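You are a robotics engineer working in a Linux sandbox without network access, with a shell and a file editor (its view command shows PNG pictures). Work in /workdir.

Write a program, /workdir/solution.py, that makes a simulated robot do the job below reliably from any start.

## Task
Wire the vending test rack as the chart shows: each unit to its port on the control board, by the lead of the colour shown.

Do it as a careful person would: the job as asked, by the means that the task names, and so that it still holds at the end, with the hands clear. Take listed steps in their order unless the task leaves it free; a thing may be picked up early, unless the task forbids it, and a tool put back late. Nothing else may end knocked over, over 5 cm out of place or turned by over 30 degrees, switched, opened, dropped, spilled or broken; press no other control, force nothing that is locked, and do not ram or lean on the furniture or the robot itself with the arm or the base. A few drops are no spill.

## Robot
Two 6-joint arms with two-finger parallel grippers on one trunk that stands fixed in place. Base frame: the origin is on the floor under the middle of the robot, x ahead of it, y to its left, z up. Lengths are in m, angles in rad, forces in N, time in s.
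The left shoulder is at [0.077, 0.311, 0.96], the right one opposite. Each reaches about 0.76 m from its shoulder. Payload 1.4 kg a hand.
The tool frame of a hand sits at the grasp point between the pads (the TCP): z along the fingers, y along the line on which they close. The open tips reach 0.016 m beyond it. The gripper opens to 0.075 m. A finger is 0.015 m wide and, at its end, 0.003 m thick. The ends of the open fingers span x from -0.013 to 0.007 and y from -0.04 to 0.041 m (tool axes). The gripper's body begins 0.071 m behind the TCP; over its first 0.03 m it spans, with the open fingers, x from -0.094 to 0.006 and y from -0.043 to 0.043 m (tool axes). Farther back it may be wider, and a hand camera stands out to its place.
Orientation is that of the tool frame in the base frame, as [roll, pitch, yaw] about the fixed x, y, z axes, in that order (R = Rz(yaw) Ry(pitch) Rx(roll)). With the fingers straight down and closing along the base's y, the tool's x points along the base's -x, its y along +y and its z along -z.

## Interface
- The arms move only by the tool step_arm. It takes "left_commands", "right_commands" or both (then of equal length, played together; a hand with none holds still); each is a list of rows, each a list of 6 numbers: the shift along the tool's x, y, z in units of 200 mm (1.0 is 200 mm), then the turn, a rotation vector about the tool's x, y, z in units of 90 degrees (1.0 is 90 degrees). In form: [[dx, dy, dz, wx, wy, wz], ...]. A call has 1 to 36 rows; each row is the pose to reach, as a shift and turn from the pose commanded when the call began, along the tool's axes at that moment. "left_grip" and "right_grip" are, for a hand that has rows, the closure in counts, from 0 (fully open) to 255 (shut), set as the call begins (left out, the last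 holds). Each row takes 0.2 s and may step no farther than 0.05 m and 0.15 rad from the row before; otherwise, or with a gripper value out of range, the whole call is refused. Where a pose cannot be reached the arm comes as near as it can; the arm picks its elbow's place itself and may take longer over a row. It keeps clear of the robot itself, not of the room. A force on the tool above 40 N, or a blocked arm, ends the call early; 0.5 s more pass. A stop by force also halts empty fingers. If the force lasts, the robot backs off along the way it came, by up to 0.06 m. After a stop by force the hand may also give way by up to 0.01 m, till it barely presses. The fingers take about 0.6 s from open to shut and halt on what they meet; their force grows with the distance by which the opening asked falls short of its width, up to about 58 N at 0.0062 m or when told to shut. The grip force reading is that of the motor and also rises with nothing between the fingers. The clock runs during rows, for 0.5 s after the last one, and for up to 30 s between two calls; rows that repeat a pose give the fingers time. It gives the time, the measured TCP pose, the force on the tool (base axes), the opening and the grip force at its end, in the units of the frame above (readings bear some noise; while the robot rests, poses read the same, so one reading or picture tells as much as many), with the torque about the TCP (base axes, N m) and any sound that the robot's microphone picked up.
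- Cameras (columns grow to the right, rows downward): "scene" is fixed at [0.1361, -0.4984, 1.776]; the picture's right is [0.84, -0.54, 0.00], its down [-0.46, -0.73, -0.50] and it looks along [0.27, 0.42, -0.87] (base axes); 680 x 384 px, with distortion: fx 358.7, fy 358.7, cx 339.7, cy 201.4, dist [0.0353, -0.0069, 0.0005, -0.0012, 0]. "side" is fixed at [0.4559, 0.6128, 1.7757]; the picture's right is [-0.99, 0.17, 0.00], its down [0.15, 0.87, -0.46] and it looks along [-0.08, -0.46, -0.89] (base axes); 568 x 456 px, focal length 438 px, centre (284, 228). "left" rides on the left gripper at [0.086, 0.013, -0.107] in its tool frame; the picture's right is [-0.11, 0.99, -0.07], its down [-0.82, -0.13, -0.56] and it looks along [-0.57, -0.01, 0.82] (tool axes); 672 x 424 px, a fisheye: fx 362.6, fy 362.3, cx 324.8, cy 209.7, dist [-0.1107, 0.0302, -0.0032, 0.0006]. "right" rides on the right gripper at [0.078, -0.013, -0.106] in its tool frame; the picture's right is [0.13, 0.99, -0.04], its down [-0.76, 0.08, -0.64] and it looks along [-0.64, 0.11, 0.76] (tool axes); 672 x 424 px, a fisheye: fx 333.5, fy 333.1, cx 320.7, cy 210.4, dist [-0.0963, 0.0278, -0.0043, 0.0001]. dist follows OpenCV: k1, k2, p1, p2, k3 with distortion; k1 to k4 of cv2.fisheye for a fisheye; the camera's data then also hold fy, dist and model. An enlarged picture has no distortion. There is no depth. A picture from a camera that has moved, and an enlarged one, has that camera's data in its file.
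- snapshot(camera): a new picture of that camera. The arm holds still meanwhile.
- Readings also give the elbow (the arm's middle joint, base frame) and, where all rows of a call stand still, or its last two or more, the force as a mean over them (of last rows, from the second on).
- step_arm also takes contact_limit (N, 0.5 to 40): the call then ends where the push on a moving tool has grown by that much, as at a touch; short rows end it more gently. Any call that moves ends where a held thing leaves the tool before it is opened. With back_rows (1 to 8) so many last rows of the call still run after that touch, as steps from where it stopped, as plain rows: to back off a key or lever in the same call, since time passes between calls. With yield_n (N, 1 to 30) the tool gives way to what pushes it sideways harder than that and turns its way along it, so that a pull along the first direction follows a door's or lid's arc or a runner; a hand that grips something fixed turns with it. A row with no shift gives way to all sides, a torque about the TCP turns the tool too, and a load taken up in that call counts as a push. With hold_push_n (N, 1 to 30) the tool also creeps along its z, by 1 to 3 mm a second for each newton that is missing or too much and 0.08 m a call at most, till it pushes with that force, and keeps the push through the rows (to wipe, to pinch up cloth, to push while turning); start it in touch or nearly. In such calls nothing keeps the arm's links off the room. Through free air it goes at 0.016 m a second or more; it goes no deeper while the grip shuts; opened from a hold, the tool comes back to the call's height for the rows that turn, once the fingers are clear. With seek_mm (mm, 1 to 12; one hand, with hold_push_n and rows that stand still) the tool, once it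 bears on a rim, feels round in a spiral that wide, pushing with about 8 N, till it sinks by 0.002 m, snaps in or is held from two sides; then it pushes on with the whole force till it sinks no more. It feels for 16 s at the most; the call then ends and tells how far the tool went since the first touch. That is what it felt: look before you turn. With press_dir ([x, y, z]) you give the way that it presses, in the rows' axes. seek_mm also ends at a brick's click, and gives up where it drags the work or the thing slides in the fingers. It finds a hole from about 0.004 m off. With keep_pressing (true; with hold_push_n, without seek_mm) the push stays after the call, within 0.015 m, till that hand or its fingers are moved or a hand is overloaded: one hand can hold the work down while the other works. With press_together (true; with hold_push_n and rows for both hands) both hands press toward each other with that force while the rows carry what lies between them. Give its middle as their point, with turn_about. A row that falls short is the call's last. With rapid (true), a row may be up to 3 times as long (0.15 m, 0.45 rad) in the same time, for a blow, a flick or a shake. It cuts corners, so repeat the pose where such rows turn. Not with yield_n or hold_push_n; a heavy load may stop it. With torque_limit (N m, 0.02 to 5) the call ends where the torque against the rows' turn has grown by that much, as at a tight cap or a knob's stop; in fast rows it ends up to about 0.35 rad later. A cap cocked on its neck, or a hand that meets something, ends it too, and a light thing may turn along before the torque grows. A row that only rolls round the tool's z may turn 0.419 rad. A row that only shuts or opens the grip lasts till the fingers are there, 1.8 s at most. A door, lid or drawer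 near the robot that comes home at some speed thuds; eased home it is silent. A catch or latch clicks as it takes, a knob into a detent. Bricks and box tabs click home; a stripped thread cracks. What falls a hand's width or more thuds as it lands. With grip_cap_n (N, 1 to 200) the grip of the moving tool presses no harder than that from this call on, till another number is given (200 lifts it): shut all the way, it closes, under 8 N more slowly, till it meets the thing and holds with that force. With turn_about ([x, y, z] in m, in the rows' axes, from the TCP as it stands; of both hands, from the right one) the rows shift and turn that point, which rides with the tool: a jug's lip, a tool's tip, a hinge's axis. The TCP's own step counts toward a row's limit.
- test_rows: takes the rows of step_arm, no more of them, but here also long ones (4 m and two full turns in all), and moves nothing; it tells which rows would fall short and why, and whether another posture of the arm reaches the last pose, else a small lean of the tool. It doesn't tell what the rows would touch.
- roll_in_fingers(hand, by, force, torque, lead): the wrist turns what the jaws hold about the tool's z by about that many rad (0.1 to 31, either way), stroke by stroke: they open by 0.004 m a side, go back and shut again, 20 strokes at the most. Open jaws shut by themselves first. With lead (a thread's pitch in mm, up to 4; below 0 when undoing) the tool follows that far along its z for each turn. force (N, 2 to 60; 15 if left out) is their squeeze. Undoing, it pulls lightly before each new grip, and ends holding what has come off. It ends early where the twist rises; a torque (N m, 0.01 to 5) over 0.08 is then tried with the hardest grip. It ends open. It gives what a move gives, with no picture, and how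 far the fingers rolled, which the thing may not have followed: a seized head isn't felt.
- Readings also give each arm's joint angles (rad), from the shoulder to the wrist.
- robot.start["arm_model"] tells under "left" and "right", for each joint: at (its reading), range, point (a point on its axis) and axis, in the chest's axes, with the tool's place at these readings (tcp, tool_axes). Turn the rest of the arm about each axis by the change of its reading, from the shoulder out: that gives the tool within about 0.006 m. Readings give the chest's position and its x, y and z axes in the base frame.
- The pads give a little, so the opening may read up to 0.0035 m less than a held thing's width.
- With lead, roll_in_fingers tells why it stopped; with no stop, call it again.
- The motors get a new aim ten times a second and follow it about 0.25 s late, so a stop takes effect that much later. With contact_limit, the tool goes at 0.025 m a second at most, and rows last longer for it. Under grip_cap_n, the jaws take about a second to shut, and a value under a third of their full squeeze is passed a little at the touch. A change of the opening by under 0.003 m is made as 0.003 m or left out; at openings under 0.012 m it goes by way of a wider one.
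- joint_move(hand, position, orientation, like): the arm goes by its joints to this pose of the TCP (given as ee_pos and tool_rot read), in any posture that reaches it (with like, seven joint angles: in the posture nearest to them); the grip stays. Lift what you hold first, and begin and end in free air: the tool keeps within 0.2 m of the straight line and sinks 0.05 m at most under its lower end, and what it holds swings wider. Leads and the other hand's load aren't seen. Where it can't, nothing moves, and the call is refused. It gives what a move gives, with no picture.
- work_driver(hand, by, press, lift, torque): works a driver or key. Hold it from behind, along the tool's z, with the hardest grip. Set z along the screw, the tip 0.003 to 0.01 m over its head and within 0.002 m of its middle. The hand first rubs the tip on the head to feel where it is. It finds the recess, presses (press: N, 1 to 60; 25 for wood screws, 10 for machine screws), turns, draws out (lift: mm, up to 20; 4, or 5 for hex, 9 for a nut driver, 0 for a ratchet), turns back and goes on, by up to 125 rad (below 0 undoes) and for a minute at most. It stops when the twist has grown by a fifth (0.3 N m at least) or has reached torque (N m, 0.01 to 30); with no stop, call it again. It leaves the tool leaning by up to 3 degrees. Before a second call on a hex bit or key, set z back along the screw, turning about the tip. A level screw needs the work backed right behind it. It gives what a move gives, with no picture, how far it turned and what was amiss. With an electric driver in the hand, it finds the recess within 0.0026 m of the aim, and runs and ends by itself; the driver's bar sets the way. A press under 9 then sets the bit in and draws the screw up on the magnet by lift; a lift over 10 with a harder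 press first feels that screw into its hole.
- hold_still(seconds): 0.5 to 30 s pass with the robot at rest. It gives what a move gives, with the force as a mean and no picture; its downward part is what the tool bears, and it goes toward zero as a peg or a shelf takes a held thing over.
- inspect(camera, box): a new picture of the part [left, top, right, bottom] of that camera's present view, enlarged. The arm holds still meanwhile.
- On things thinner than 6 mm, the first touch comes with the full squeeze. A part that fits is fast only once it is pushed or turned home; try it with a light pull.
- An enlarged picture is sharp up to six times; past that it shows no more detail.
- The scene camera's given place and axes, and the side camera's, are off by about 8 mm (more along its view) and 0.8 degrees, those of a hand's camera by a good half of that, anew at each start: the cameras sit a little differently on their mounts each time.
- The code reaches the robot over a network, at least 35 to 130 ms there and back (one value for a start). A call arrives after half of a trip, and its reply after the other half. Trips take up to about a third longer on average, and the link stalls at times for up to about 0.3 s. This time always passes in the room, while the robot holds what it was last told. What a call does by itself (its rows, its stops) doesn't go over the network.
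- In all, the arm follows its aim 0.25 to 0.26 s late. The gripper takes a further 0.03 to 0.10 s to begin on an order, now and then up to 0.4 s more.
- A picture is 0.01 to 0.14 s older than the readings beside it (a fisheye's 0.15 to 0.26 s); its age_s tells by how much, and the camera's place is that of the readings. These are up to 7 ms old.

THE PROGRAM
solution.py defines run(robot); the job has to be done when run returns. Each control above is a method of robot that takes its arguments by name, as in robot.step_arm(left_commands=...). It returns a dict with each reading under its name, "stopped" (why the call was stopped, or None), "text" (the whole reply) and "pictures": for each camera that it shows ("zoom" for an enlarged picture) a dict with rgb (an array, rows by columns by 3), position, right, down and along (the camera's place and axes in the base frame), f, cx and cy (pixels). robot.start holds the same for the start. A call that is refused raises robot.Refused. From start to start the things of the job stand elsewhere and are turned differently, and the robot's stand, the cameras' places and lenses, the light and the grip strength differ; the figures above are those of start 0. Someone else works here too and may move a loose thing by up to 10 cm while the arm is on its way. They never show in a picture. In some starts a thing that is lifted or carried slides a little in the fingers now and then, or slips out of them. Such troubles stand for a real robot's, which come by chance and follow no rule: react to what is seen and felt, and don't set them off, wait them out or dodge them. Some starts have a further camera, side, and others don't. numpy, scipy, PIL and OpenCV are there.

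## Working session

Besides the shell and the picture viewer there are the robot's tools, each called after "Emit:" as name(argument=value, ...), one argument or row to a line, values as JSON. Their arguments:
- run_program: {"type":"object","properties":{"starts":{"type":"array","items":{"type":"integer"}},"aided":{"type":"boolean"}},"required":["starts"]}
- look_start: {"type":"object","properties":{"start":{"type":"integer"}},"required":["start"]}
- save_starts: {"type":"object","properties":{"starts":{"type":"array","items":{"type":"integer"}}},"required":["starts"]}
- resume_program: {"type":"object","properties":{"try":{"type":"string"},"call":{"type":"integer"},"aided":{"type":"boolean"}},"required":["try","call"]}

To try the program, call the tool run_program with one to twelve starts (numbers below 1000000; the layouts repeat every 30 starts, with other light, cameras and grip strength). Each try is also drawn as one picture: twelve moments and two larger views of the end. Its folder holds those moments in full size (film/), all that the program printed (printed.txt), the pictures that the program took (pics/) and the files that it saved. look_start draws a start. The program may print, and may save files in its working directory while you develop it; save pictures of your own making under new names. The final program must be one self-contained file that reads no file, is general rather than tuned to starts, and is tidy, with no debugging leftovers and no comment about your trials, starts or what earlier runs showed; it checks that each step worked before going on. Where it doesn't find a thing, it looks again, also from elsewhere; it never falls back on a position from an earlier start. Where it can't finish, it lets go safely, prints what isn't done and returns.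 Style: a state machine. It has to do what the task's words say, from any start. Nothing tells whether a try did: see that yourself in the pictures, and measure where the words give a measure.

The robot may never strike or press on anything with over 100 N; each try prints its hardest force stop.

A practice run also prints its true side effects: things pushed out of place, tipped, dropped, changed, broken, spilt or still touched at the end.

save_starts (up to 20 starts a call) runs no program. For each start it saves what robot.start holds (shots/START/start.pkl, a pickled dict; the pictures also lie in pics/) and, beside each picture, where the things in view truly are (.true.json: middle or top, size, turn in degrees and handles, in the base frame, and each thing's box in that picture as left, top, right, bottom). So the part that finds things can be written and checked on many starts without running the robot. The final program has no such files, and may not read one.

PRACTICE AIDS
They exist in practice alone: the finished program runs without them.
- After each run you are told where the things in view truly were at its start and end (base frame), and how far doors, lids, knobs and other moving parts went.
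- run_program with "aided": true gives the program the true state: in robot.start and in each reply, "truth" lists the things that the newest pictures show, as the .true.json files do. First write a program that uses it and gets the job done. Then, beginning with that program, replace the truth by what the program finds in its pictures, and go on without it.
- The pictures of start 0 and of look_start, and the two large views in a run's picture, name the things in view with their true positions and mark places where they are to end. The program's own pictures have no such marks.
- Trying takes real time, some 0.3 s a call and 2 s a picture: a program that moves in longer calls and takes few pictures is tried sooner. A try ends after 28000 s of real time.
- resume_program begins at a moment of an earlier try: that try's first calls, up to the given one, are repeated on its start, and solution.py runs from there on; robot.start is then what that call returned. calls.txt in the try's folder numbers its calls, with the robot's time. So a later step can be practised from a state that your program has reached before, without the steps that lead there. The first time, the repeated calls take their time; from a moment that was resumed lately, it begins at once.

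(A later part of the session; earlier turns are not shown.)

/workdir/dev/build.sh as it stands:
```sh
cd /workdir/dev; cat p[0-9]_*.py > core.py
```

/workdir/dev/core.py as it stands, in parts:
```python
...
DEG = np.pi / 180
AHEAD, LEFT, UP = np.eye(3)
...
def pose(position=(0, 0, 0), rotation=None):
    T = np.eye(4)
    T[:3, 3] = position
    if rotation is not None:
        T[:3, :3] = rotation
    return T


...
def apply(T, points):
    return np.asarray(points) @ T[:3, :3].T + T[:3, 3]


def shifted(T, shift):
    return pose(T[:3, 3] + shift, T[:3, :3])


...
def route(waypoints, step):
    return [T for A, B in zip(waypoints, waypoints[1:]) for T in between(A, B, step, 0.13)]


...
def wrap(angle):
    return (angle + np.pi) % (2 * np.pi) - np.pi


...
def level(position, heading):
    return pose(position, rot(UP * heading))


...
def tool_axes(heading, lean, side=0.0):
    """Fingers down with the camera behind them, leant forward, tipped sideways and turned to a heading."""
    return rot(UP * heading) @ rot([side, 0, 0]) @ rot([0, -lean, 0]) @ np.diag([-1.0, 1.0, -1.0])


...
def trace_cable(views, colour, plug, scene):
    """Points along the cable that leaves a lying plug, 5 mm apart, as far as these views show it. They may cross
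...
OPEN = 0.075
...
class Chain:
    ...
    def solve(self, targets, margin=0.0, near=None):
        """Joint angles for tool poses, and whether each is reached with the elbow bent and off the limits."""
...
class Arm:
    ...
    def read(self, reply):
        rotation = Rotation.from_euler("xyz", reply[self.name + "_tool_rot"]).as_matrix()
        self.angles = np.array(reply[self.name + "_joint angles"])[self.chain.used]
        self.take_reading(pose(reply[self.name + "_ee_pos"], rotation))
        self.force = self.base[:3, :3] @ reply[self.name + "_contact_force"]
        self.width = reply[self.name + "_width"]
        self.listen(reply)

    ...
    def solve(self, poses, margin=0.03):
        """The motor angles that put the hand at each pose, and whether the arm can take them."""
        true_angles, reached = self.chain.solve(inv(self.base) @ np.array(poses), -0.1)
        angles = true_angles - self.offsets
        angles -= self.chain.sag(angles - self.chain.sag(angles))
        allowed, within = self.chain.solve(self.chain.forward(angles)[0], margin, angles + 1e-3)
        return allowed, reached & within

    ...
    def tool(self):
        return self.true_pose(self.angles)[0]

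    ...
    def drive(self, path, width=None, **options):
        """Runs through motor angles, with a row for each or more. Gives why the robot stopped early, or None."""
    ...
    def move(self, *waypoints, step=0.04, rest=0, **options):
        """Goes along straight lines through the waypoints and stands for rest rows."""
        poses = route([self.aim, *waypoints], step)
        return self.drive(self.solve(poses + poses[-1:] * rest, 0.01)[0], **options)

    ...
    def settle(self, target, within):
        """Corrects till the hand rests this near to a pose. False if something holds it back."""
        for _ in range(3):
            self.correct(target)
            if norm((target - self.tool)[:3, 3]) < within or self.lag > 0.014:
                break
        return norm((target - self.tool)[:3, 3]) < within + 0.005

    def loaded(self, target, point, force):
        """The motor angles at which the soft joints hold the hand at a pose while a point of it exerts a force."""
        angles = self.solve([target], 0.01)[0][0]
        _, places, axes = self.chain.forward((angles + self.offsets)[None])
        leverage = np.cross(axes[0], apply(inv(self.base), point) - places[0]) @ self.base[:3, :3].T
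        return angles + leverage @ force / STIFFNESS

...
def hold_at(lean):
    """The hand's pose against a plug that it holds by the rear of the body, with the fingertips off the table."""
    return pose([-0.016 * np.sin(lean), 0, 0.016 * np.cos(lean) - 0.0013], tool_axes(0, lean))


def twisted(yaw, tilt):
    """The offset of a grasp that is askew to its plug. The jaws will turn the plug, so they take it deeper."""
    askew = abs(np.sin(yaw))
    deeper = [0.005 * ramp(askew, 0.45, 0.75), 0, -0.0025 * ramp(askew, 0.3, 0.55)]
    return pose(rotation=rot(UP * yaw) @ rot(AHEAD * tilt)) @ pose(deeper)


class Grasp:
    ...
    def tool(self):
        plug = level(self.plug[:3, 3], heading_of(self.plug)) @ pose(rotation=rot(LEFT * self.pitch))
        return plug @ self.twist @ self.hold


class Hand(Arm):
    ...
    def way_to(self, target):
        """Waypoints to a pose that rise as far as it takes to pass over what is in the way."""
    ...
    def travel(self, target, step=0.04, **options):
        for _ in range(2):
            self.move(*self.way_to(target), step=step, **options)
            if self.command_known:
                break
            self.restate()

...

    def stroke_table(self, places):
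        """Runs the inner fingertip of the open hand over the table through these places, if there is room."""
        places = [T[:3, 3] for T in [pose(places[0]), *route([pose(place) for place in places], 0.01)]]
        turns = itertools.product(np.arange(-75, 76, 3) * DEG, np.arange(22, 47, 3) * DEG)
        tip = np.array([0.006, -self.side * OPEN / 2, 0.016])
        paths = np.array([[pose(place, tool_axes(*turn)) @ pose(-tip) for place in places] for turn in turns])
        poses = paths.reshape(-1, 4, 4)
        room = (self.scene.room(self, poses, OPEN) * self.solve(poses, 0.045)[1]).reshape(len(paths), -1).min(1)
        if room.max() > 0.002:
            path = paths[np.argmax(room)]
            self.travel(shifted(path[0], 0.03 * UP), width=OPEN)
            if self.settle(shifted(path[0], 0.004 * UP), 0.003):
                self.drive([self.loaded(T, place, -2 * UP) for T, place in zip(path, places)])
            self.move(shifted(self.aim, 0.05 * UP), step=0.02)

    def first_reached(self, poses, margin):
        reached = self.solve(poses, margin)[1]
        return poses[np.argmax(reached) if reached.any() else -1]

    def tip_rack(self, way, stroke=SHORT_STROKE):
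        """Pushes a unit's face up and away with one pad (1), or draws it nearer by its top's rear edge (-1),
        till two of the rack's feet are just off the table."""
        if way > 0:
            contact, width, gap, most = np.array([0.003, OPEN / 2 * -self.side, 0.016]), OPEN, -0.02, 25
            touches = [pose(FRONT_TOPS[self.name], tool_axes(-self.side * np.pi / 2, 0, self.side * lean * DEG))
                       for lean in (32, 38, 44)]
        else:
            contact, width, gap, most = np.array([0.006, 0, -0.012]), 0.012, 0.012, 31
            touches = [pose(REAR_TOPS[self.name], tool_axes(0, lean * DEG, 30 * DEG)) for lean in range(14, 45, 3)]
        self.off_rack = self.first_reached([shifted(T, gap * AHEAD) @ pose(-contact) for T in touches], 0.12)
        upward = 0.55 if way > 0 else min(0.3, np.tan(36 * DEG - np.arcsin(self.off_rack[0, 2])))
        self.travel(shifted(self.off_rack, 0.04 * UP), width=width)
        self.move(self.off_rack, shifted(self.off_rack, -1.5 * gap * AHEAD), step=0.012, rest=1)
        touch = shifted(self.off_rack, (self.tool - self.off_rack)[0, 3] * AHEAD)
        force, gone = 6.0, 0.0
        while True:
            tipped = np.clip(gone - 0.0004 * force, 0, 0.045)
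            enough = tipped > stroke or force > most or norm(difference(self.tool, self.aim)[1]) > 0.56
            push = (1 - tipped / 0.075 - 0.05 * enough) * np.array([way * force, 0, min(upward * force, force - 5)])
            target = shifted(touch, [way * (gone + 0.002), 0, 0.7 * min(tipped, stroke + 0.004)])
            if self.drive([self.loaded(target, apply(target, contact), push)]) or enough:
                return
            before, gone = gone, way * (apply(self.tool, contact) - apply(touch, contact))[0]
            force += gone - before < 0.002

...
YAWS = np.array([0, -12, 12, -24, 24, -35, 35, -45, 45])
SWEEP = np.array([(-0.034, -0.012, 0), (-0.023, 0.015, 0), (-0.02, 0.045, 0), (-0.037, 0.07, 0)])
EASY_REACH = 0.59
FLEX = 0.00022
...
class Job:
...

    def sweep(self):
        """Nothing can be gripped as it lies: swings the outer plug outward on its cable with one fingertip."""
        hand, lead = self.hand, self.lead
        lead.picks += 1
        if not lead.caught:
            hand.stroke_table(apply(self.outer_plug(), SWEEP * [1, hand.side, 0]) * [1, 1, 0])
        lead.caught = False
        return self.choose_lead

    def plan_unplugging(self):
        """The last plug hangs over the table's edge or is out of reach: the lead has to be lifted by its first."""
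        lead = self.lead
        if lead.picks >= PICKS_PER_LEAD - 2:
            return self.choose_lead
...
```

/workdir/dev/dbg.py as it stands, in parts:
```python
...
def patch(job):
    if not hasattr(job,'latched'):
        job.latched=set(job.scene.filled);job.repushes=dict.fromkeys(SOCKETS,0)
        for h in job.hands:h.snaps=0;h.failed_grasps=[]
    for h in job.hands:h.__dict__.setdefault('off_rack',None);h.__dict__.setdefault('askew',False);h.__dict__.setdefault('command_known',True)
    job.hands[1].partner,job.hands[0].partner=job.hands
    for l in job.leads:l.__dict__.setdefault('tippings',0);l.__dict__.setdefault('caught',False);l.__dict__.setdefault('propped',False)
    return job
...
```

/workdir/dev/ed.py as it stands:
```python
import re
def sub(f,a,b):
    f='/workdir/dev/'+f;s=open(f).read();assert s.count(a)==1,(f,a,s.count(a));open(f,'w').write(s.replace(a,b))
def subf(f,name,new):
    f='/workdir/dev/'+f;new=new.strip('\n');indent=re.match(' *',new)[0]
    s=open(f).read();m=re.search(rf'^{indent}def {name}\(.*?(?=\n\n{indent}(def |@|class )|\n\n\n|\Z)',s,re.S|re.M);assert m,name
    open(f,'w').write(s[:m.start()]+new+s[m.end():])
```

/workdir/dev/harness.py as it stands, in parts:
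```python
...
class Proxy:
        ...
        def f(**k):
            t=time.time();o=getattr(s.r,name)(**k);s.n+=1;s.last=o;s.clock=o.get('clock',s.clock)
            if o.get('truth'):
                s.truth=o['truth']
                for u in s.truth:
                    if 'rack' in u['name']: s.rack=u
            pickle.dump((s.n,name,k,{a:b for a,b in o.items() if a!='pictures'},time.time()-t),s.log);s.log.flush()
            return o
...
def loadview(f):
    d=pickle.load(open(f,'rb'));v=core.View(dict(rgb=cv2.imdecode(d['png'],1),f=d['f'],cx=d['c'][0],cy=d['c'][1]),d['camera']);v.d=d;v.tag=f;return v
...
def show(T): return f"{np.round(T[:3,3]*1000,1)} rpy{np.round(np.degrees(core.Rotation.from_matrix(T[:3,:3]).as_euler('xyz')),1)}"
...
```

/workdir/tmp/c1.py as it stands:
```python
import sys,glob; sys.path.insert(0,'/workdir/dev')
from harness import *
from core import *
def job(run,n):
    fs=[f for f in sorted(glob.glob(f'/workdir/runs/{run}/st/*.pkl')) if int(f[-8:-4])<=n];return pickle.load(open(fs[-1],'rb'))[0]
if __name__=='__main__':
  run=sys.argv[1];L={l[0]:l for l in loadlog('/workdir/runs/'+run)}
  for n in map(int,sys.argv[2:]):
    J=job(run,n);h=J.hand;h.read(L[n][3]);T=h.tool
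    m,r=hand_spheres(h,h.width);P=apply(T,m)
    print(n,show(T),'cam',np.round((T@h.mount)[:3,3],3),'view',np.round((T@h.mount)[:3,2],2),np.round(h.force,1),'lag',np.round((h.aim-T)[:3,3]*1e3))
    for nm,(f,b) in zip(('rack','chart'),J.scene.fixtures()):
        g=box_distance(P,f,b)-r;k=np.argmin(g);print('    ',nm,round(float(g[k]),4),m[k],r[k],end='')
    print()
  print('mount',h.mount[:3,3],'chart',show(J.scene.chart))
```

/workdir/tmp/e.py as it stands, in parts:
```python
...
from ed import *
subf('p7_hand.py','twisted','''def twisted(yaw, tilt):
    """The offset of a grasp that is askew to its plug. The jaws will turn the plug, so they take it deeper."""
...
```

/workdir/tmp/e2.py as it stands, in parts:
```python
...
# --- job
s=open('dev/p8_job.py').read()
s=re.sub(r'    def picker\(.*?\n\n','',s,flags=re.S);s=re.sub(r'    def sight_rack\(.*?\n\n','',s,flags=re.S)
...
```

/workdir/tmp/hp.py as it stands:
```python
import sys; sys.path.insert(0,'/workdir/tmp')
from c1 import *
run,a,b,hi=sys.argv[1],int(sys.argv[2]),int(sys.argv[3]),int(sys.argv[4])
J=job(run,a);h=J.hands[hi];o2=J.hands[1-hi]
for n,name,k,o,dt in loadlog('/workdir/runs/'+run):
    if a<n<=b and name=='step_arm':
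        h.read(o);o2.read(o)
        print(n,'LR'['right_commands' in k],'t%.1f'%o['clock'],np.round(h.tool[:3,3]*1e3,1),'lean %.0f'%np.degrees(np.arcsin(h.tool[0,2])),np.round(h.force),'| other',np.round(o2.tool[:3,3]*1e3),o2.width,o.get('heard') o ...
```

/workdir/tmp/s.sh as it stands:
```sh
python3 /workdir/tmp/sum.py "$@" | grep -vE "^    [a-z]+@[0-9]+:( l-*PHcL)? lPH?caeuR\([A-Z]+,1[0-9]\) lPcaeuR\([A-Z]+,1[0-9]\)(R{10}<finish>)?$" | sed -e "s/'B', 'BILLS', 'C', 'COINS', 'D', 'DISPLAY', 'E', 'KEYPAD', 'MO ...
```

```bash
cd /workdir/tmp && cat > sw.py <<'E'
from c1 import *
import re,time
for run,col in(('065_start68','white'),('065_start38','white')):
    n=int(re.search(rf'\[(\d+)\][^\n]* SWEEP {col}',open(f'/workdir/runs/{run}/out.txt').read())[1])
    J=job(run,n);h=J.hand;sc=J.scene
    plug=min(sc.loose[col],key=lambda p:abs(abs(p[1,3])-.42))
    views=[loadview(f) for f in sorted(glob.glob(f'/workdir/runs/{run}/v/*.pkl')) if n-10<int(f.split('/')[-1][:4])<=n]
    cable=trace_cable(views,col,plug,sc);print(run,len(cable))
    for i in range(6,len(cable)-2,3):
        along=cable[i-2]-cable[i+2];spot=level(cable[i]+.0015*UP,wrap(2*np.arctan2(along[1],along[0]))/2);out=[]
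        for tilt in(0,10,20,30):
            ch=np.array(list(itertools.product(np.arange(-60,61,5),np.arange(10,58,3))))
            T=np.array([Grasp(spot,twisted(y*DEG,tilt*DEG),hold_at(l*DEG),0).tool() for y,l in ch])
            room=sc.room(h,T,.025)
            for m in(.045,.015):
                r=room*h.solve(T,m)[1];out+=['%.1f'%(r.max()*1e3)+(str(ch[r.argmax()]) if r.max()>.001 else '')]
            out+=['|']
        print(' ',np.round(spot[:2,3]*1e3),*out)
E
python3 sw.py
```

```text
065_start68 35
  [ 147. -323.] -0.0 -0.0 | -0.0 -0.0 | -0.0 -0.0 | -0.0 -0.0 |
  [ 132. -324.] -0.0 -0.0 | -0.0 -0.0 | -0.0 -0.0 | 1.5[-10  43] 5.0[-5 43] |
  [ 117. -324.] -0.0 -0.0 | -0.0 0.9 | 3.4[ 5 43] 3.4[ 5 43] | 5.0[ 0 43] 5.0[ 0 43] |
  [ 102. -324.] -0.0 -0.0 | -0.0 -0.0 | -0.0 -0.0 | 2.1[-15  31] 2.1[-15  31] |
  [  87. -323.] -0.0 -0.0 | -0.0 -0.0 | -0.0 -0.0 | 1.5[-50  13] 1.5[-50  13] |
  [  72. -323.] -0.0 -0.0 | -0.0 -0.0 | -0.0 -0.0 | -0.0 -0.0 |
  [  57. -323.] -0.0 -0.0 | -0.0 -0.0 | -0.0 -0.0 | -0.0 -0.0 |
  [  42. -321.] -0.0 -0.0 | -0.0 -0.0 | -0.0 -0.0 | 1.3[-60  10] 1.3[-60  10] |
  [  28. -316.] -0.0 -0.0 | -0.0 -0.0 | -0.0 -0.0 | -0.0 -0.0 |
065_start38 51
  [ 161. -322.] -0.0 -0.0 | -0.0 0.8 | 0.1 0.1 | -0.0 3.7[-5 46] |
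  [ 146. -322.] 4.1[25 49] 4.1[25 49] | 3.3[15 49] 3.3[15 49] | 3.3[ 5 46] 3.3[ 5 46] | 6.1[-5 43] 6.1[-5 43] |
  [ 131. -323.] 3.5[30 46] 3.5[30 46] | 8.4[20 46] 8.4[20 46] | 6.8[10 46] 8.1[15 46] | 8.5[ 0 43] 10.9[ 5 43] |
  [ 116. -323.] 1.5[40 46] 1.5[40 46] | 1.7[15 40] 1.7[15 40] | 4.0[ 5 40] 4.5[10 40] | 6.9[ 0 40] 7.6[ 0 37] |
  [ 101. -324.] -0.0 -0.0 | -0.0 -0.0 | -0.0 -0.0 | 2.5[-20  25] 2.5[-20  25] |
  [  86. -323.] -0.0 -0.0 | -0.0 -0.0 | -0.0 -0.0 | 1.3[-60  13] 1.3[-60  13] |
  [  71. -324.] -0.0 -0.0 | -0.0 -0.0 | -0.0 -0.0 | -0.0 -0.0 |
  [  56. -323.] -0.0 -0.0 | -0.0 -0.0 | -0.0 -0.0 | 3.0[-60  10] 3.0[-60  10] |
  [  42. -317.] -0.0 -0.0 | -0.0 -0.0 | -0.0 -0.0 | -0.0 -0.0 |
  [  28. -315.] -0.0 -0.0 | -0.0 -0.0 | -0.0 -0.0 | -0.0 -0.0 |
  [  13. -315.] -0.0 -0.0 | -0.0 -0.0 | -0.0 -0.0 | -0.0 -0.0 |
  [  -1. -310.] -0.0 -0.0 | -0.0 -0.0 | -0.0 -0.0 | -0.0 -0.0 |
  [  -3. -296.] -0.0 -0.0 | -0.0 -0.0 | -0.0 -0.0 | -0.0 -0.0 |
  [  -3. -281.] -0.0 -0.0 | -0.0 -0.0 | -0.0 -0.0 | -0.0 -0.0 |
  [  -3. -266.] -0.0 -0.0 | -0.0 -0.0 | -0.0 -0.0 | -0.0 -0.0 |
```

```bash
cd /workdir/dev && python3 - <<'E'
from ed import *
subf('p7_hand.py','stroke_table','''
    def stroke_table(self, places):
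        """Runs the inner fingertip of the open hand over the table through these places, if there is room.
        On its side the hand reaches farther."""
        places = [T[:3, 3] for T in [pose(places[0]), *route([pose(place) for place in places], 0.01)]]
        tip = np.array([0.006, -self.side * OPEN / 2, 0.016])
        for tilt, least_lean in ((0, 22), (50, 7), (60, 7), (70, 1)):
            turns = np.array(list(itertools.product(range(-105, 106, 3), range(least_lean, 47, 3), [self.side * tilt])))
            turned = np.array([pose(rotation=tool_axes(*turn)) @ pose(-tip) for turn in turns * DEG])
            paths = np.array([pose(place) for place in places]) @ turned[:, None]
            poses = paths.reshape(-1, 4, 4)
            room = (self.scene.room(self, poses, OPEN) * self.solve(poses, 0.045)[1]).reshape(len(paths), -1).min(1)
            if room.max() > 0.002:
                path = paths[np.argmax(room)]
                self.travel(shifted(path[0], 0.03 * UP), width=OPEN)
                if self.settle(shifted(path[0], 0.004 * UP), 0.003):
                    self.drive([self.loaded(T, place, -2 * UP) for T, place in zip(path, places)])
                self.move(shifted(self.aim, 0.05 * UP), step=0.02)
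                return
''')
subf('p8_job.py','sweep','''
    def sweep(self):
        """Nothing can be gripped as it lies. One fingertip swings a plug out from behind the rack, or draws
        a cable in from the table's rim."""
        hand, lead = self.hand, self.lead
        lead.picks += 1
        plug = min(self.scene.loose[lead.colour], key=lambda plug: abs(abs(plug[1, 3]) - BESIDE_RACK))
        stroke = SWING_OUT if abs(plug[1, 3]) < BESIDE_RACK else DRAW_IN
        if not lead.caught:
            hand.stroke_table(apply(plug, stroke * [1, hand.side, 0]) * [1, 1, 0])
        lead.caught = False
        return self.choose_lead
''')
sub('p8_job.py',"SWEEP = np.array([(-0.034, -0.012, 0), (-0.023, 0.015, 0), (-0.02, 0.045, 0), (-0.037, 0.07, 0)])\n","""SWING_OUT = np.array([(-0.034, -0.012, 0), (-0.023, 0.015, 0), (-0.02, 0.045, 0), (-0.037, 0.07, 0)])
DRAW_IN = np.array([(-0.09, 0.016, 0), (-0.11, -0.04, 0), (-0.14, -0.1, 0)])
BESIDE_RACK = 0.42
""")
E
sh build.sh; awk 'length>120' core.py; cd ../tmp; cat > sw.py <<'E'
from c1 import *
import re,time
for run,col in(('065_start359','yellow'),('065_start89','yellow'),('065_start1','red'),('065_start68','white')):
    n=int(re.search(rf'\[(\d+)\][^\n]* SWEEP {col}',open(f'/workdir/runs/{run}/out.txt').read())[1])
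    J=job(run,n);h=J.hand
    def tr(T,**k):
        P=route([h.aim,*h.way_to(T)],.04);q,ok=h.solve(P,.01);print(run,n,show(T),ok.astype(int),np.round(abs(np.diff(q,axis=0)).max(0),2),np.round(q[-1],2),round(J.scene.room(h,P,OPEN).min(),3))
    h.travel=tr;h.settle=lambda *a:False;h.move=lambda *a,**k:None
    t=time.time();J.sweep();print(time.time()-t)
E
python3 sw.py; python3 hp.py 065_start359 225 227 0;python3 hp.py 065_start89 212 214 0; python3 c1.py 065_start359 226 | head -1
```

```text
065_start359 225 [179.7 317.8  45.4] rpy[180.  46. 147.] [1 1 1 1 1 1 1 1 1 1] [0.03 0.11 0.12 0.14 0.08 0.08] [ 0.04  1.33  0.61  0.46  1.24 -0.46] 0.007
1.9723186492919922
065_start89 212 [178.9 318.5  45.4] rpy[180.  46. 147.] [1 1 1 1 1 1 1 1 1 1] [0.03 0.11 0.12 0.14 0.08 0.08] [ 0.04  1.34  0.61  0.46  1.24 -0.46] 0.006
1.8941776752471924
065_start1 641 [ 189.3 -546.6   70.4] rpy[-112.9   19.9 -108.1] [1 1 1 1 1 1 1 1 1 1 1 1 1] [0.04 0.17 0.21 0.19 0.07 0.11] [-0.24  1.4   0.77 -0.24  1.45 -1.3 ] 0.047
12.043899774551392
10.749849796295166Traceback (most recent call last):
  File "/workdir/tmp/hp.py", line 7, in <module>
    h.read(o);o2.read(o)
    ~~~~~~^^^
  File "/workdir/dev/core.py", line 757, in read
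    self.listen(reply)
    ~~~~~~~~~~~^^^^^^^
  File "/workdir/dev/core.py", line 762, in listen
    self.thuds += "thud" in heard
    ^^^^^^^^^^
AttributeError: 'Hand' object has no attribute 'thuds'
Traceback (most recent call last):
  File "/workdir/tmp/hp.py", line 7, in <module>
    h.read(o);o2.read(o)
    ~~~~~~^^^
  File "/workdir/dev/core.py", line 757, in read
    self.listen(reply)
    ~~~~~~~~~~~^^^^^^^
  File "/workdir/dev/core.py", line 762, in listen
    self.thuds += "thud" in heard
    ^^^^^^^^^^
AttributeError: 'Hand' object has no attribute 'thuds'
Traceback (most recent call last):
  File "/workdir/tmp/c1.py", line 9, in <module>
    J=job(run,n);h=J.hand;h.read(L[n][3]);T=h.tool
                          ~~~~~~^^^^^^^^^
  File "/workdir/dev/core.py", line 757, in read
    self.listen(reply)
    ~~~~~~~~~~~^^^^^^^
  File "/workdir/dev/core.py", line 762, in listen
    self.thuds += "thud" in heard
    ^^^^^^^^^^
AttributeError: 'Hand' object has no attribute 'thuds'
```

```bash
cd /workdir/dev && python3 - <<'E'
from ed import *
sub('p7_hand.py',"0.7 * min(tipped, stroke + 0.004)]","min(0.7 * tipped, 0.0085 + 0.2 * stroke)]")
sub('dbg.py',"h.__dict__.setdefault('askew',False)","h.__dict__.setdefault('askew',False);h.__dict__.setdefault('thuds',0)")
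sub('dbg.py',"l.__dict__.setdefault('caught',False)","l.__dict__.setdefault('caught',False);l.__dict__.setdefault('falls',0)")
E
sh build.sh; awk 'length>120' core.py; sed -i 's/^def job(run,n):/Arm.thuds=0\ndef job(run,n):/' ../tmp/c1.py; python3 -c "import core"
```

```text
(no output)
```

Emit:
run_program(
  starts=[1,6,66,306,38,68,98,70,100,126],
  aided=true,
)

```text
start 1: the program ran to its end; ended at 768 s after 676 calls; force stops 0; side effects: none; picture: runs/066_start1/film.png
truly, at the start (base frame, m): yellow lead middle [0.605, 0.386, 0.741]; yellow plug middle [0.684, 0.422, 0.745], turned -64.0 degrees; yellow plug middle [0.714, 0.359, 0.745], turned -64.0 degrees; blue lead middle [0.413, 0.141, 0.741]; blue plug middle [0.488, 0.188, 0.745], turned -82.0 degrees; blue plug middle [0.498, 0.118, 0.745], turned -82.0 degrees; green lead middle [0.427, -0.077, 0.741]; green plug middle [0.505, -0.036, 0.745], turned -85.0 degrees; green plug middle [0.511, -0.105, 0.745], turned -85.0 degrees; white lead middle [0.681, -0.253, 0.741]; white plug middle [0.785, -0.208, 0.745], turned -85.0 degrees; white plug middle [0.791, -0.278, 0.745], turned -85.0 degrees; red lead middle [0.76, -0.512, 0.731]; red plug middle [0.835, -0.422, 0.745], turned -55.0 degrees; red plug middle [0.876, -0.479, 0.745], turned -55.0 degrees
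truly, at the end (base frame, m): yellow lead middle [0.464, 0.224, 0.767]; yellow plug middle [0.543, 0.312, 0.783], turned -86.0 degrees; yellow plug middle [0.55, 0.112, 0.783], turned -90.0 degrees; blue lead middle [0.468, 0.187, 0.768]; blue plug middle [0.547, 0.223, 0.783], turned -89.0 degrees; blue plug middle [0.549, 0.153, 0.783], turned -89.0 degrees; green lead middle [0.474, -0.048, 0.773]; green plug middle [0.553, -0.011, 0.783], turned -89.0 degrees; green plug middle [0.555, -0.081, 0.783], turned -88.0 degrees; white lead middle [0.464, -0.045, 0.761]; white plug middle [0.549, 0.071, 0.783], turned -87.0 degrees; white plug middle [0.556, -0.162, 0.783], turned -89.0 degrees; red lead middle [0.463, -0.104, 0.76]; red plug middle [0.551, 0.03, 0.783], turned -87.0 degrees; red plug middle [0.558, -0.234, 0.783], turned -88.0 degrees

start 6: the program ran to its end; ended at 1040 s after 886 calls; force stops 0; side effects: none; picture: runs/066_start6/film.png
truly, at the start (base frame, m): yellow lead middle [0.66, 0.441, 0.737]; yellow plug middle [0.768, 0.442, 0.741], turned -109.0 degrees; yellow plug middle [0.745, 0.375, 0.741], turned -109.0 degrees; blue lead middle [0.393, 0.116, 0.737]; blue plug middle [0.471, 0.156, 0.741], turned -86.0 degrees; blue plug middle [0.476, 0.087, 0.741], turned -86.0 degrees; green lead middle [0.388, -0.105, 0.737]; green plug middle [0.472, -0.077, 0.741], turned -94.0 degrees; green plug middle [0.467, -0.147, 0.741], turned -94.0 degrees; white lead middle [0.563, -0.254, 0.737]; white plug middle [0.677, -0.256, 0.742], turned -109.0 degrees; white plug middle [0.653, -0.323, 0.741], turned -109.0 degrees; red lead middle [0.577, -0.366, 0.737]; red plug middle [0.693, -0.399, 0.741],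 turned -123.0 degrees; red plug middle [0.656, -0.458, 0.741], turned -123.0 degrees
truly, at the end (base frame, m): yellow lead middle [0.428, 0.201, 0.756]; yellow plug middle [0.519, 0.297, 0.779], turned -90.0 degrees; yellow plug middle [0.511, 0.098, 0.779], turned -94.0 degrees; blue lead middle [0.434, 0.176, 0.769]; blue plug middle [0.516, 0.208, 0.779], turned -92.0 degrees; blue plug middle [0.513, 0.138, 0.779], turned -92.0 degrees; green lead middle [0.428, -0.059, 0.758]; green plug middle [0.506, -0.026, 0.779], turned -92.0 degrees; green plug middle [0.504, -0.096, 0.779], turned -92.0 degrees; white lead middle [0.432, -0.046, 0.76]; white plug middle [0.498, -0.176, 0.779], turned 86.0 degrees; white plug middle [0.508, 0.056, 0.779], turned -92.0 degrees; red lead middle [0.409, -0.112, 0.756]; red plug middle [0.507, 0.015, 0.779], turned -91.0 degrees; red plug middle [0.496, -0.248, 0.779], turned -92.0 degrees

start 66: the program ran to its end; ended at 1707 s after 1592 calls; force stops 0; side effects: none; picture: runs/066_start66/film.png
truly, at the start (base frame, m): yellow lead middle [0.66, 0.441, 0.74]; yellow plug middle [0.768, 0.442, 0.745], turned -109.0 degrees; yellow plug middle [0.745, 0.375, 0.745], turned -109.0 degrees; blue lead middle [0.393, 0.116, 0.741]; blue plug middle [0.471, 0.156, 0.745], turned -86.0 degrees; blue plug middle [0.476, 0.087, 0.745], turned -86.0 degrees; green lead middle [0.388, -0.105, 0.741]; green plug middle [0.472, -0.077, 0.745], turned -94.0 degrees; green plug middle [0.467, -0.147, 0.745], turned -94.0 degrees; white lead middle [0.563, -0.254, 0.74]; white plug middle [0.677, -0.256, 0.745], turned -109.0 degrees; white plug middle [0.653, -0.323, 0.745], turned -109.0 degrees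; red lead middle [0.577, -0.366, 0.74]; red plug middle [0.693, -0.399, 0.745], turned -123.0 degrees; red plug middle [0.656, -0.458, 0.745], turned -123.0 degrees
truly, at the end (base frame, m): yellow lead middle [0.486, 0.16, 0.76]; yellow plug middle [0.528, 0.286, 0.782], turned -65.0 degrees; yellow plug middle [0.606, 0.102, 0.782], turned -69.0 degrees; blue lead middle [0.503, 0.14, 0.772]; blue plug middle [0.563, 0.204, 0.782], turned -68.0 degrees; blue plug middle [0.59, 0.139, 0.782], turned -67.0 degrees; green lead middle [0.597, -0.038, 0.779]; green plug middle [0.654, -0.012, 0.782], turned -67.0 degrees; green plug middle [0.681, -0.076, 0.782], turned -69.0 degrees; white lead middle [0.563, -0.016, 0.757]; white plug middle [0.617, -0.153, 0.745], turned -137.0 degrees; white plug middle [0.621, 0.062, 0.782], turned 113.0 degrees; red lead middle [0.551, -0.153, 0.74]; red plug middle [0.582, 0.01, 0.745], turned -29.0 degrees; red plug middle [0.691, -0.243, 0.745], turned -104.0 degrees

start 306: the program ran to its end; ended at 841 s after 768 calls; force stops 0; side effects: none; picture: runs/066_start306/film.png
truly, at the start (base frame, m): yellow lead middle [0.66, 0.441, 0.739]; yellow plug middle [0.768, 0.442, 0.744], turned -109.0 degrees; yellow plug middle [0.745, 0.375, 0.744], turned -109.0 degrees; blue lead middle [0.393, 0.116, 0.74]; blue plug middle [0.471, 0.156, 0.744], turned -86.0 degrees; blue plug middle [0.476, 0.087, 0.744], turned -86.0 degrees; green lead middle [0.388, -0.105, 0.74]; green plug middle [0.472, -0.077, 0.744], turned -94.0 degrees; green plug middle [0.467, -0.147, 0.744], turned -94.0 degrees; white lead middle [0.563, -0.254, 0.739]; white plug middle [0.677, -0.256, 0.744], turned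 -109.0 degrees; white plug middle [0.653, -0.323, 0.744], turned -109.0 degrees; red lead middle [0.577, -0.366, 0.739]; red plug middle [0.693, -0.399, 0.744], turned -123.0 degrees; red plug middle [0.656, -0.458, 0.744], turned -123.0 degrees
truly, at the end (base frame, m): yellow lead middle [0.432, 0.198, 0.759]; yellow plug middle [0.52, 0.297, 0.781], turned -89.0 degrees; yellow plug middle [0.519, 0.097, 0.782], turned -92.0 degrees; blue lead middle [0.439, 0.173, 0.771]; blue plug middle [0.52, 0.207, 0.781], turned -91.0 degrees; blue plug middle [0.519, 0.137, 0.781], turned -90.0 degrees; green lead middle [0.437, -0.061, 0.771]; green plug middle [0.518, -0.026, 0.781], turned -91.0 degrees; green plug middle [0.517, -0.096, 0.781], turned -90.0 degrees; white lead middle [0.433, -0.072, 0.756]; white plug middle [0.517, 0.055, 0.781], turned -90.0 degrees; white plug middle [0.515, -0.177, 0.781], turned -92.0 degrees; red lead middle [0.423, -0.117, 0.759]; red plug middle [0.515, 0.014, 0.782], turned -89.0 degrees; red plug middle [0.514, -0.25, 0.782], turned -90.0 degrees

start 38: the program ran to its end; ended at 1258 s after 1007 calls; force stops 1, the hardest at 40 N; side effects: vr white lead a on the floor; vr white lead b on the floor; vr red lead a on the floor; vr red lead b on the floor; picture: runs/066_start38/film.png
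truly, at the start (base frame, m): yellow lead middle [0.696, 0.332, 0.736]; yellow plug middle [0.804, 0.328, 0.74], turned -111.0 degrees; yellow plug middle [0.779, 0.263, 0.74], turned -111.0 degrees; blue lead middle [0.425, 0.111, 0.736]; blue plug middle [0.507, 0.145, 0.74], turned -91.0 degrees; blue plug middle [0.506, 0.075, 0.74], turned -91.0 degrees; green lead middle [0.427, -0.12, 0.736]; green plug middle [0.509, -0.086, 0.74], turned -91.0 degrees; green plug middle [0.508, -0.156, 0.74], turned -91.0 degrees; white lead middle [0.683, -0.268, 0.736]; white plug middle [0.789, -0.227, 0.74], turned -87.0 degrees; white plug middle [0.793, -0.297, 0.74], turned -87.0 degrees; red lead middle [0.645, -0.521, 0.733]; red plug middle [0.748, -0.458, 0.74], turned -75.0 degrees; red plug middle [0.766, -0.526, 0.74], turned -75.0 degrees
truly, at the end (base frame, m): yellow lead middle [0.443, 0.223, 0.754]; yellow plug middle [0.548, 0.305, 0.778], turned -101.0 degrees; yellow plug middle [0.507, 0.109, 0.778], turned -103.0 degrees; blue lead middle [0.447, 0.192, 0.755]; blue plug middle [0.529, 0.218, 0.778], turned -104.0 degrees; blue plug middle [0.515, 0.148, 0.778], turned -101.0 degrees; green lead middle [0.395, -0.029, 0.767]; green plug middle [0.481, -0.012, 0.778], turned -102.0 degrees; green plug middle [0.466, -0.08, 0.778], turned -102.0 degrees; white lead middle [0.274, -0.196, 0.0]; white plug middle [0.25, -0.246, 0.0], turned 40.0 degrees; white plug middle [0.358, -0.277, 0.001], turned -104.0 degrees; red lead middle [0.268, -0.251, 0.001]; red plug middle [0.359, -0.196, 0.002], turned 148.0 degrees; red plug middle [0.348, -0.156, 0.0], turned 127.0 degrees

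start 68: the program ran to its end; ended at 1156 s after 992 calls; force stops 0; side effects: none; picture: runs/066_start68/film.png
truly, at the start (base frame, m): yellow lead middle [0.696, 0.332, 0.734]; yellow plug middle [0.804, 0.328, 0.738], turned -111.0 degrees; yellow plug middle [0.779, 0.263, 0.738], turned -111.0 degrees; blue lead middle [0.425, 0.111, 0.734]; blue plug middle [0.507, 0.145, 0.738], turned -91.0 degrees; blue plug middle [0.506, 0.075, 0.738], turned -91.0 degrees; green lead middle [0.427, -0.12, 0.734]; green plug middle [0.509, -0.086, 0.738], turned -91.0 degrees; green plug middle [0.508, -0.156, 0.738], turned -91.0 degrees; white lead middle [0.683, -0.268, 0.734]; white plug middle [0.789, -0.227, 0.738], turned -87.0 degrees; white plug middle [0.793, -0.297, 0.738], turned -87.0 degrees; red lead middle [0.645, -0.521, 0.731]; red plug middle [0.748, -0.458, 0.738], turned -75.0 degrees; red plug middle [0.766, -0.526, 0.738], turned -75.0 degrees; vending test rack middle [0.604, 0.018, 0.794], turned -91.0 degrees
truly, at the end (base frame, m): yellow lead middle [0.459, 0.187, 0.752]; yellow plug middle [0.547, 0.286, 0.776], turned -90.0 degrees; yellow plug middle [0.544, 0.086, 0.776], turned -92.0 degrees; blue lead middle [0.469, 0.156, 0.757]; blue plug middle [0.545, 0.197, 0.776], turned -93.0 degrees; blue plug middle [0.544, 0.126, 0.776], turned -90.0 degrees; green lead middle [0.46, -0.071, 0.765]; green plug middle [0.541, -0.038, 0.776], turned -91.0 degrees; green plug middle [0.539, -0.108, 0.776], turned -91.0 degrees; white lead middle [0.379, 0.019, 0.717]; white plug middle [0.541, 0.044, 0.775], turned 90.0 degrees; white plug middle [0.327, 0.026, 0.568], turned -103.0 degrees; red lead middle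 [0.446, -0.127, 0.753]; red plug middle [0.54, 0.003, 0.776], turned -90.0 degrees; red plug middle [0.536, -0.261, 0.776], turned -91.0 degrees

start 98: the program ran to its end; ended at 976 s after 754 calls; force stops 0; side effects: none; picture: runs/066_start98/film.png
truly, at the start (base frame, m): yellow lead middle [0.696, 0.332, 0.742]; yellow plug middle [0.804, 0.328, 0.746], turned -111.0 degrees; yellow plug middle [0.779, 0.263, 0.746], turned -111.0 degrees; blue lead middle [0.425, 0.111, 0.742]; blue plug middle [0.507, 0.145, 0.746], turned -91.0 degrees; blue plug middle [0.506, 0.075, 0.746], turned -91.0 degrees; green lead middle [0.427, -0.12, 0.742]; green plug middle [0.509, -0.086, 0.746], turned -91.0 degrees; green plug middle [0.508, -0.156, 0.746], turned -91.0 degrees; white lead middle [0.683, -0.268, 0.742]; white plug middle [0.789, -0.227, 0.746], turned -87.0 degrees; white plug middle [0.793, -0.297, 0.746], turned -87.0 degrees; red lead middle [0.645, -0.521, 0.739]; red plug middle [0.748, -0.458, 0.746], turned -75.0 degrees; red plug middle [0.766, -0.526, 0.746], turned -75.0 degrees
truly, at the end (base frame, m): yellow lead middle [0.464, 0.183, 0.759]; yellow plug middle [0.549, 0.285, 0.784], turned -90.0 degrees; yellow plug middle [0.55, 0.085, 0.784], turned -91.0 degrees; blue lead middle [0.469, 0.159, 0.774]; blue plug middle [0.549, 0.195, 0.784], turned -89.0 degrees; blue plug middle [0.55, 0.125, 0.784], turned -89.0 degrees; green lead middle [0.47, -0.074, 0.774]; green plug middle [0.551, -0.039, 0.784], turned -90.0 degrees; green plug middle [0.551, -0.109, 0.784], turned -90.0 degrees; white lead middle [0.683, -0.269, 0.742]; white plug middle [0.789, -0.227, 0.746], turned -87.0 degrees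; white plug middle [0.792, -0.297, 0.746], turned -85.0 degrees; red lead middle [0.458, -0.129, 0.761]; red plug middle [0.549, 0.002, 0.784], turned -89.0 degrees; red plug middle [0.55, -0.262, 0.785], turned -90.0 degrees

start 70: the program ran to its end; ended at 716 s after 625 calls; force stops 0; side effects: none; picture: runs/066_start70/film.png
truly, at the start (base frame, m): yellow lead middle [0.559, 0.531, 0.743]; yellow plug middle [0.666, 0.54, 0.747], turned -104.0 degrees; yellow plug middle [0.649, 0.473, 0.747], turned -104.0 degrees; blue lead middle [0.375, 0.258, 0.743]; blue plug middle [0.454, 0.296, 0.747], turned -87.0 degrees; blue plug middle [0.457, 0.227, 0.747], turned -87.0 degrees; green lead middle [0.394, 0.031, 0.743]; green plug middle [0.473, 0.07, 0.747], turned -87.0 degrees; green plug middle [0.478, 0.0, 0.747], turned -87.0 degrees; white lead middle [0.678, -0.189, 0.743]; white plug middle [0.782, -0.145, 0.747], turned -85.0 degrees; white plug middle [0.788, -0.215, 0.747], turned -85.0 degrees; red lead middle [0.684, -0.397, 0.741]; red plug middle [0.778, -0.322, 0.747], turned -68.0 degrees; red plug middle [0.804, -0.387, 0.747], turned -68.0 degrees
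truly, at the end (base frame, m): yellow lead middle [0.405, 0.288, 0.763]; yellow plug middle [0.483, 0.395, 0.785], turned -83.0 degrees; yellow plug middle [0.5, 0.196, 0.785], turned -86.0 degrees; blue lead middle [0.414, 0.264, 0.775]; blue plug middle [0.491, 0.306, 0.785], turned -85.0 degrees; blue plug middle [0.497, 0.236, 0.785], turned -85.0 degrees; green lead middle [0.433, 0.031, 0.775]; green plug middle [0.51, 0.073, 0.785], turned -85.0 degrees; green plug middle [0.516, 0.003, 0.785], turned -85.0 degrees; white lead middle [0.424, 0.037, 0.761]; white plug middle [0.502, 0.154, 0.785], turned -83.0 degrees; white plug middle [0.522, -0.077, 0.785], turned -85.0 degrees; red lead middle [0.426, -0.026, 0.762]; red plug middle [0.506, 0.113, 0.785], turned -84.0 degrees; red plug middle [0.529, -0.149, 0.785], turned -85.0 degrees

start 100: the program ran to its end; ended at 743 s after 630 calls; force stops 0; side effects: none; picture: runs/066_start100/film.png
truly, at the start (base frame, m): yellow lead middle [0.559, 0.531, 0.74]; yellow plug middle [0.666, 0.541, 0.744], turned -104.0 degrees; yellow plug middle [0.649, 0.473, 0.744], turned -104.0 degrees; blue lead middle [0.375, 0.258, 0.74]; blue plug middle [0.454, 0.297, 0.744], turned -87.0 degrees; blue plug middle [0.457, 0.227, 0.744], turned -87.0 degrees; green lead middle [0.394, 0.031, 0.74]; green plug middle [0.473, 0.071, 0.744], turned -87.0 degrees; green plug middle [0.478, 0.001, 0.744], turned -87.0 degrees; white lead middle [0.678, -0.188, 0.74]; white plug middle [0.782, -0.145, 0.744], turned -85.0 degrees; white plug middle [0.788, -0.214, 0.744], turned -85.0 degrees; red lead middle [0.684, -0.397, 0.738]; red plug middle [0.778, -0.322, 0.744], turned -68.0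 degrees; red plug middle [0.804, -0.386, 0.744], turned -68.0 degrees
truly, at the end (base frame, m): yellow lead middle [0.405, 0.289, 0.759]; yellow plug middle [0.483, 0.396, 0.782], turned -84.0 degrees; yellow plug middle [0.5, 0.196, 0.782], turned -86.0 degrees; blue lead middle [0.413, 0.264, 0.772]; blue plug middle [0.49, 0.306, 0.782], turned -85.0 degrees; blue plug middle [0.497, 0.236, 0.782], turned -85.0 degrees; green lead middle [0.434, 0.031, 0.771]; green plug middle [0.511, 0.073, 0.782], turned -85.0 degrees; green plug middle [0.517, 0.003, 0.782], turned -85.0 degrees; white lead middle [0.424, 0.037, 0.759]; white plug middle [0.502, 0.154, 0.782], turned -83.0 degrees; white plug middle [0.523, -0.077, 0.782], turned -85.0 degrees; red lead middle [0.426, -0.025, 0.759]; red plug middle [0.506, 0.114, 0.782], turned -84.0 degrees; red plug middle [0.529, -0.149, 0.782], turned -85.0 degrees

start 126: the program ran to its end; ended at 1170 s after 1059 calls; force stops 0; side effects: none; picture: runs/066_start126/film.png
truly, at the start (base frame, m): yellow lead middle [0.612, 0.493, 0.746]; yellow plug middle [0.72, 0.494, 0.75], turned -109.0 degrees; yellow plug middle [0.697, 0.427, 0.75], turned -109.0 degrees; blue lead middle [0.345, 0.168, 0.746]; blue plug middle [0.423, 0.208, 0.75], turned -86.0 degrees; blue plug middle [0.428, 0.139, 0.75], turned -86.0 degrees; green lead middle [0.34, -0.053, 0.746]; green plug middle [0.424, -0.025, 0.75], turned -94.0 degrees; green plug middle [0.419, -0.095, 0.75], turned -94.0 degrees; white lead middle [0.515, -0.202, 0.746]; white plug middle [0.629, -0.204, 0.751], turned -109.0 degrees; white plug middle [0.605, -0.271, 0.75], turned -109.0 degrees; red lead middle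 [0.529, -0.314, 0.746]; red plug middle [0.645, -0.347, 0.75], turned -123.0 degrees; red plug middle [0.608, -0.406, 0.75], turned -123.0 degrees; vending test rack middle [0.531, 0.082, 0.806], turned -91.0 degrees
truly, at the end (base frame, m): yellow lead middle [0.434, 0.233, 0.765]; yellow plug middle [0.504, 0.345, 0.788], turned -78.0 degrees; yellow plug middle [0.536, 0.148, 0.788], turned -83.0 degrees; blue lead middle [0.445, 0.209, 0.776]; blue plug middle [0.519, 0.257, 0.788], turned -81.0 degrees; blue plug middle [0.53, 0.188, 0.788], turned -80.0 degrees; green lead middle [0.489, 0.007, 0.771]; green plug middle [0.557, 0.026, 0.788], turned -81.0 degrees; green plug middle [0.568, -0.042, 0.788], turned -82.0 degrees; white lead middle [0.48, -0.016, 0.764]; white plug middle [0.541, 0.106, 0.788], turned -79.0 degrees; white plug middle [0.58, -0.122, 0.787], turned -80.0 degrees; red lead middle [0.478, -0.077, 0.766]; red plug middle [0.548, 0.066, 0.788], turned -79.0 degrees; red plug middle [0.591, -0.194, 0.788], turned -81.0 degrees
```

```bash
cd /workdir; sh tmp/s.sh 066 | sed -E 's/-{6,}/~/g' | cut -c1-420
```

```text
066_start1 [675] t=765 rt=1218 
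    yellow@189: l--PHcL lPcaeuR(B,14) lPcabaeuR(CO,18)
    white@320: l~Ds l-PHFcL l-PcL lPcabaeuR(C,14) lPcaeuR(DI,12)
    red@529: l~<sweep> lPHcaeuR(D,14) lPcaeuR(MO,14)RRRRRRRRRR<finish>
    OK 10
066_start6 [885] t=1037 rt=1700 
    green@118: lPcaebabaeuR(E,14) lPcaeuR(BI,14)
    white@337: l--PHFFT l<plan_prop>P<prop> l<plan_prop>PW l<plan_prop>P<prop>D<unprop>s lPHFcaeuR(C,12) lPcaeuR(DI,14)
    OK 10
066_start38 [1006] t=1254 rt=1834 
    yellow@193: l~Ds l--PHFcL l-PW l-PW l-PW l-PW l-PW l-PW l-PW l-PW l-PcL lPcaeuR(B,16) lPcaeuR(CO,22)
    white@489: l~Ds l###PW l--PW l--PW l--PW l--PW l--PW l--PW l--PW l--PHFT l~<sweep> l--PW l--PHFc?L l
    red@789: l-----Ds lPHcaeuR(D,16) l<plan_unplugging>G<unplug>HcL l l lR(BI,-)RRRRR<finish>
    END ['A', 'B', 'BILLS', 'COINS', 'E', 'KEYPAD'] 6
066_start66 [1591] t=1704 rt=2636 
    green@120: lPcaebababaeuR(E,14) lPcaebabaeuR(BI,16)
    yellow@270: l~Ds lPHcaeuR(B,16) lPcabaeuR(CO,14)
    white@413: l--PHFFT l<plan_prop>P<prop> l<plan_prop>PW l<plan_prop>PW l<plan_prop>PW l<plan_prop>P<prop>D<unprop>#s l-----Ds lPHcL l-PcL lPcaeubaeubaeubaeubaebaeubaXL lPcaeuR(C,18) lPcaeubaeubababaeubabaXL
    red@1125: lPW lPW lPW l~<sweep> lPHcL l-PW l-Pc?L l-PcL l-PcL l-PcL l-PcL l-PcL l-PcL l-PcL l-PcLR(BI,-)RRRRRR<finish>
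    END ['A', 'B', 'BILLS', 'C', 'COINS', 'E', 'KEYPAD'] 7
066_start68 [991] t=1153 rt=1684 
    blue@45: lPcaebaeuR(KE,14) lPcaeuR(A,16)
    yellow@218: l~Ds l--PHFcL lPW lPW lPW lPW lPW lPW lPcaeuR(B,14) lPcaeuR(CO,14)
    white@463: l~DW l~<sweep> l~Ds l~<sweep> l~<sweep> l~Ds l~Ds l~DW l~Ds l~DFs l--PHcL lPcaeuR(C,18) l<plan_unplugging>
    red@838: l~Ds lPHcaeuR(D,18) lPcaeuR(MO,16)RRRRRRRRR<finish>
    END ['A', 'B', 'BILLS', 'C', 'COINS', 'D', 'E', 'KEYPAD', 'MOTOR'] 9
066_start70 [624] t=714 rt=1116 
    white@278: l~Ds l-PHFcL lPcaeuR(C,14) lPcaeuR(DI,14)
    red@451: l----Ds lPHcL lPcaeuR(D,12) lPcaeuR(MO,14)RRRRRRRRRR<finish>
    OK 10
066_start98 [753] t=973 rt=1364 
    green@125: lPcaeuR(E,14) lPcabaeuR(BI,18)
    yellow@216: l~Ds l-----Ds l--PHFcL lPW lPcaeuR(B,14) lPcaeuR(CO,12)
    white@441: l~Ds l~<sweep> l~<sweep> l~<sweep> l~Ds l~<sweep> l~<sweep> l~<sweep> l~<sweep>
    red@604: l~Ds lPHcaeuR(D,12) lPcaeuR(MO,18)RRRRRR0RR<finish>
    END ['A', 'B', 'BILLS', 'COINS', 'D', 'E', 'KEYPAD', 'MOTOR'] 8
066_start100 [629] t=740 rt=1130 
    white@281: l~Ds l-PHFcL lPcaeuR(C,16) lPcaeuR(DI,16)
    red@459: l----Ds lPHcL lPcaeuR(D,18) lPcaeuR(MO,14)RRRRRRRRRR<finish>
    OK 10
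066_start126 [1058] t=1167 rt=2014 
    green@117: lPcaeuR(E,14) lPcaebabaeubaebaeuR(BI,14)
    white@356: l-PW l-PHFFFFT l<plan_prop>P<prop>D<unprop>#s lPHcL l-PcL lPcaeubaeubabaeubaebaeuR(DI,-)GuR(DI,14) lPcaeuR(C,16)
    red@858: lPHcL lPcaeuR(D,14) lPcaeuR(MO,-)GuR(MO,-)GuR(MO,-)GuR(MO,12)RRRRRRRRRR<finish>
    OK 10
066_start306 [767] t=838 rt=1435 
    white@305: l--PHFFT l<plan_prop>P<prop>?L l<plan_prop>P<prop>D<unprop>s lPHcabaeuR(C,16) lPcaeuR(DI,14)
    OK 10
```

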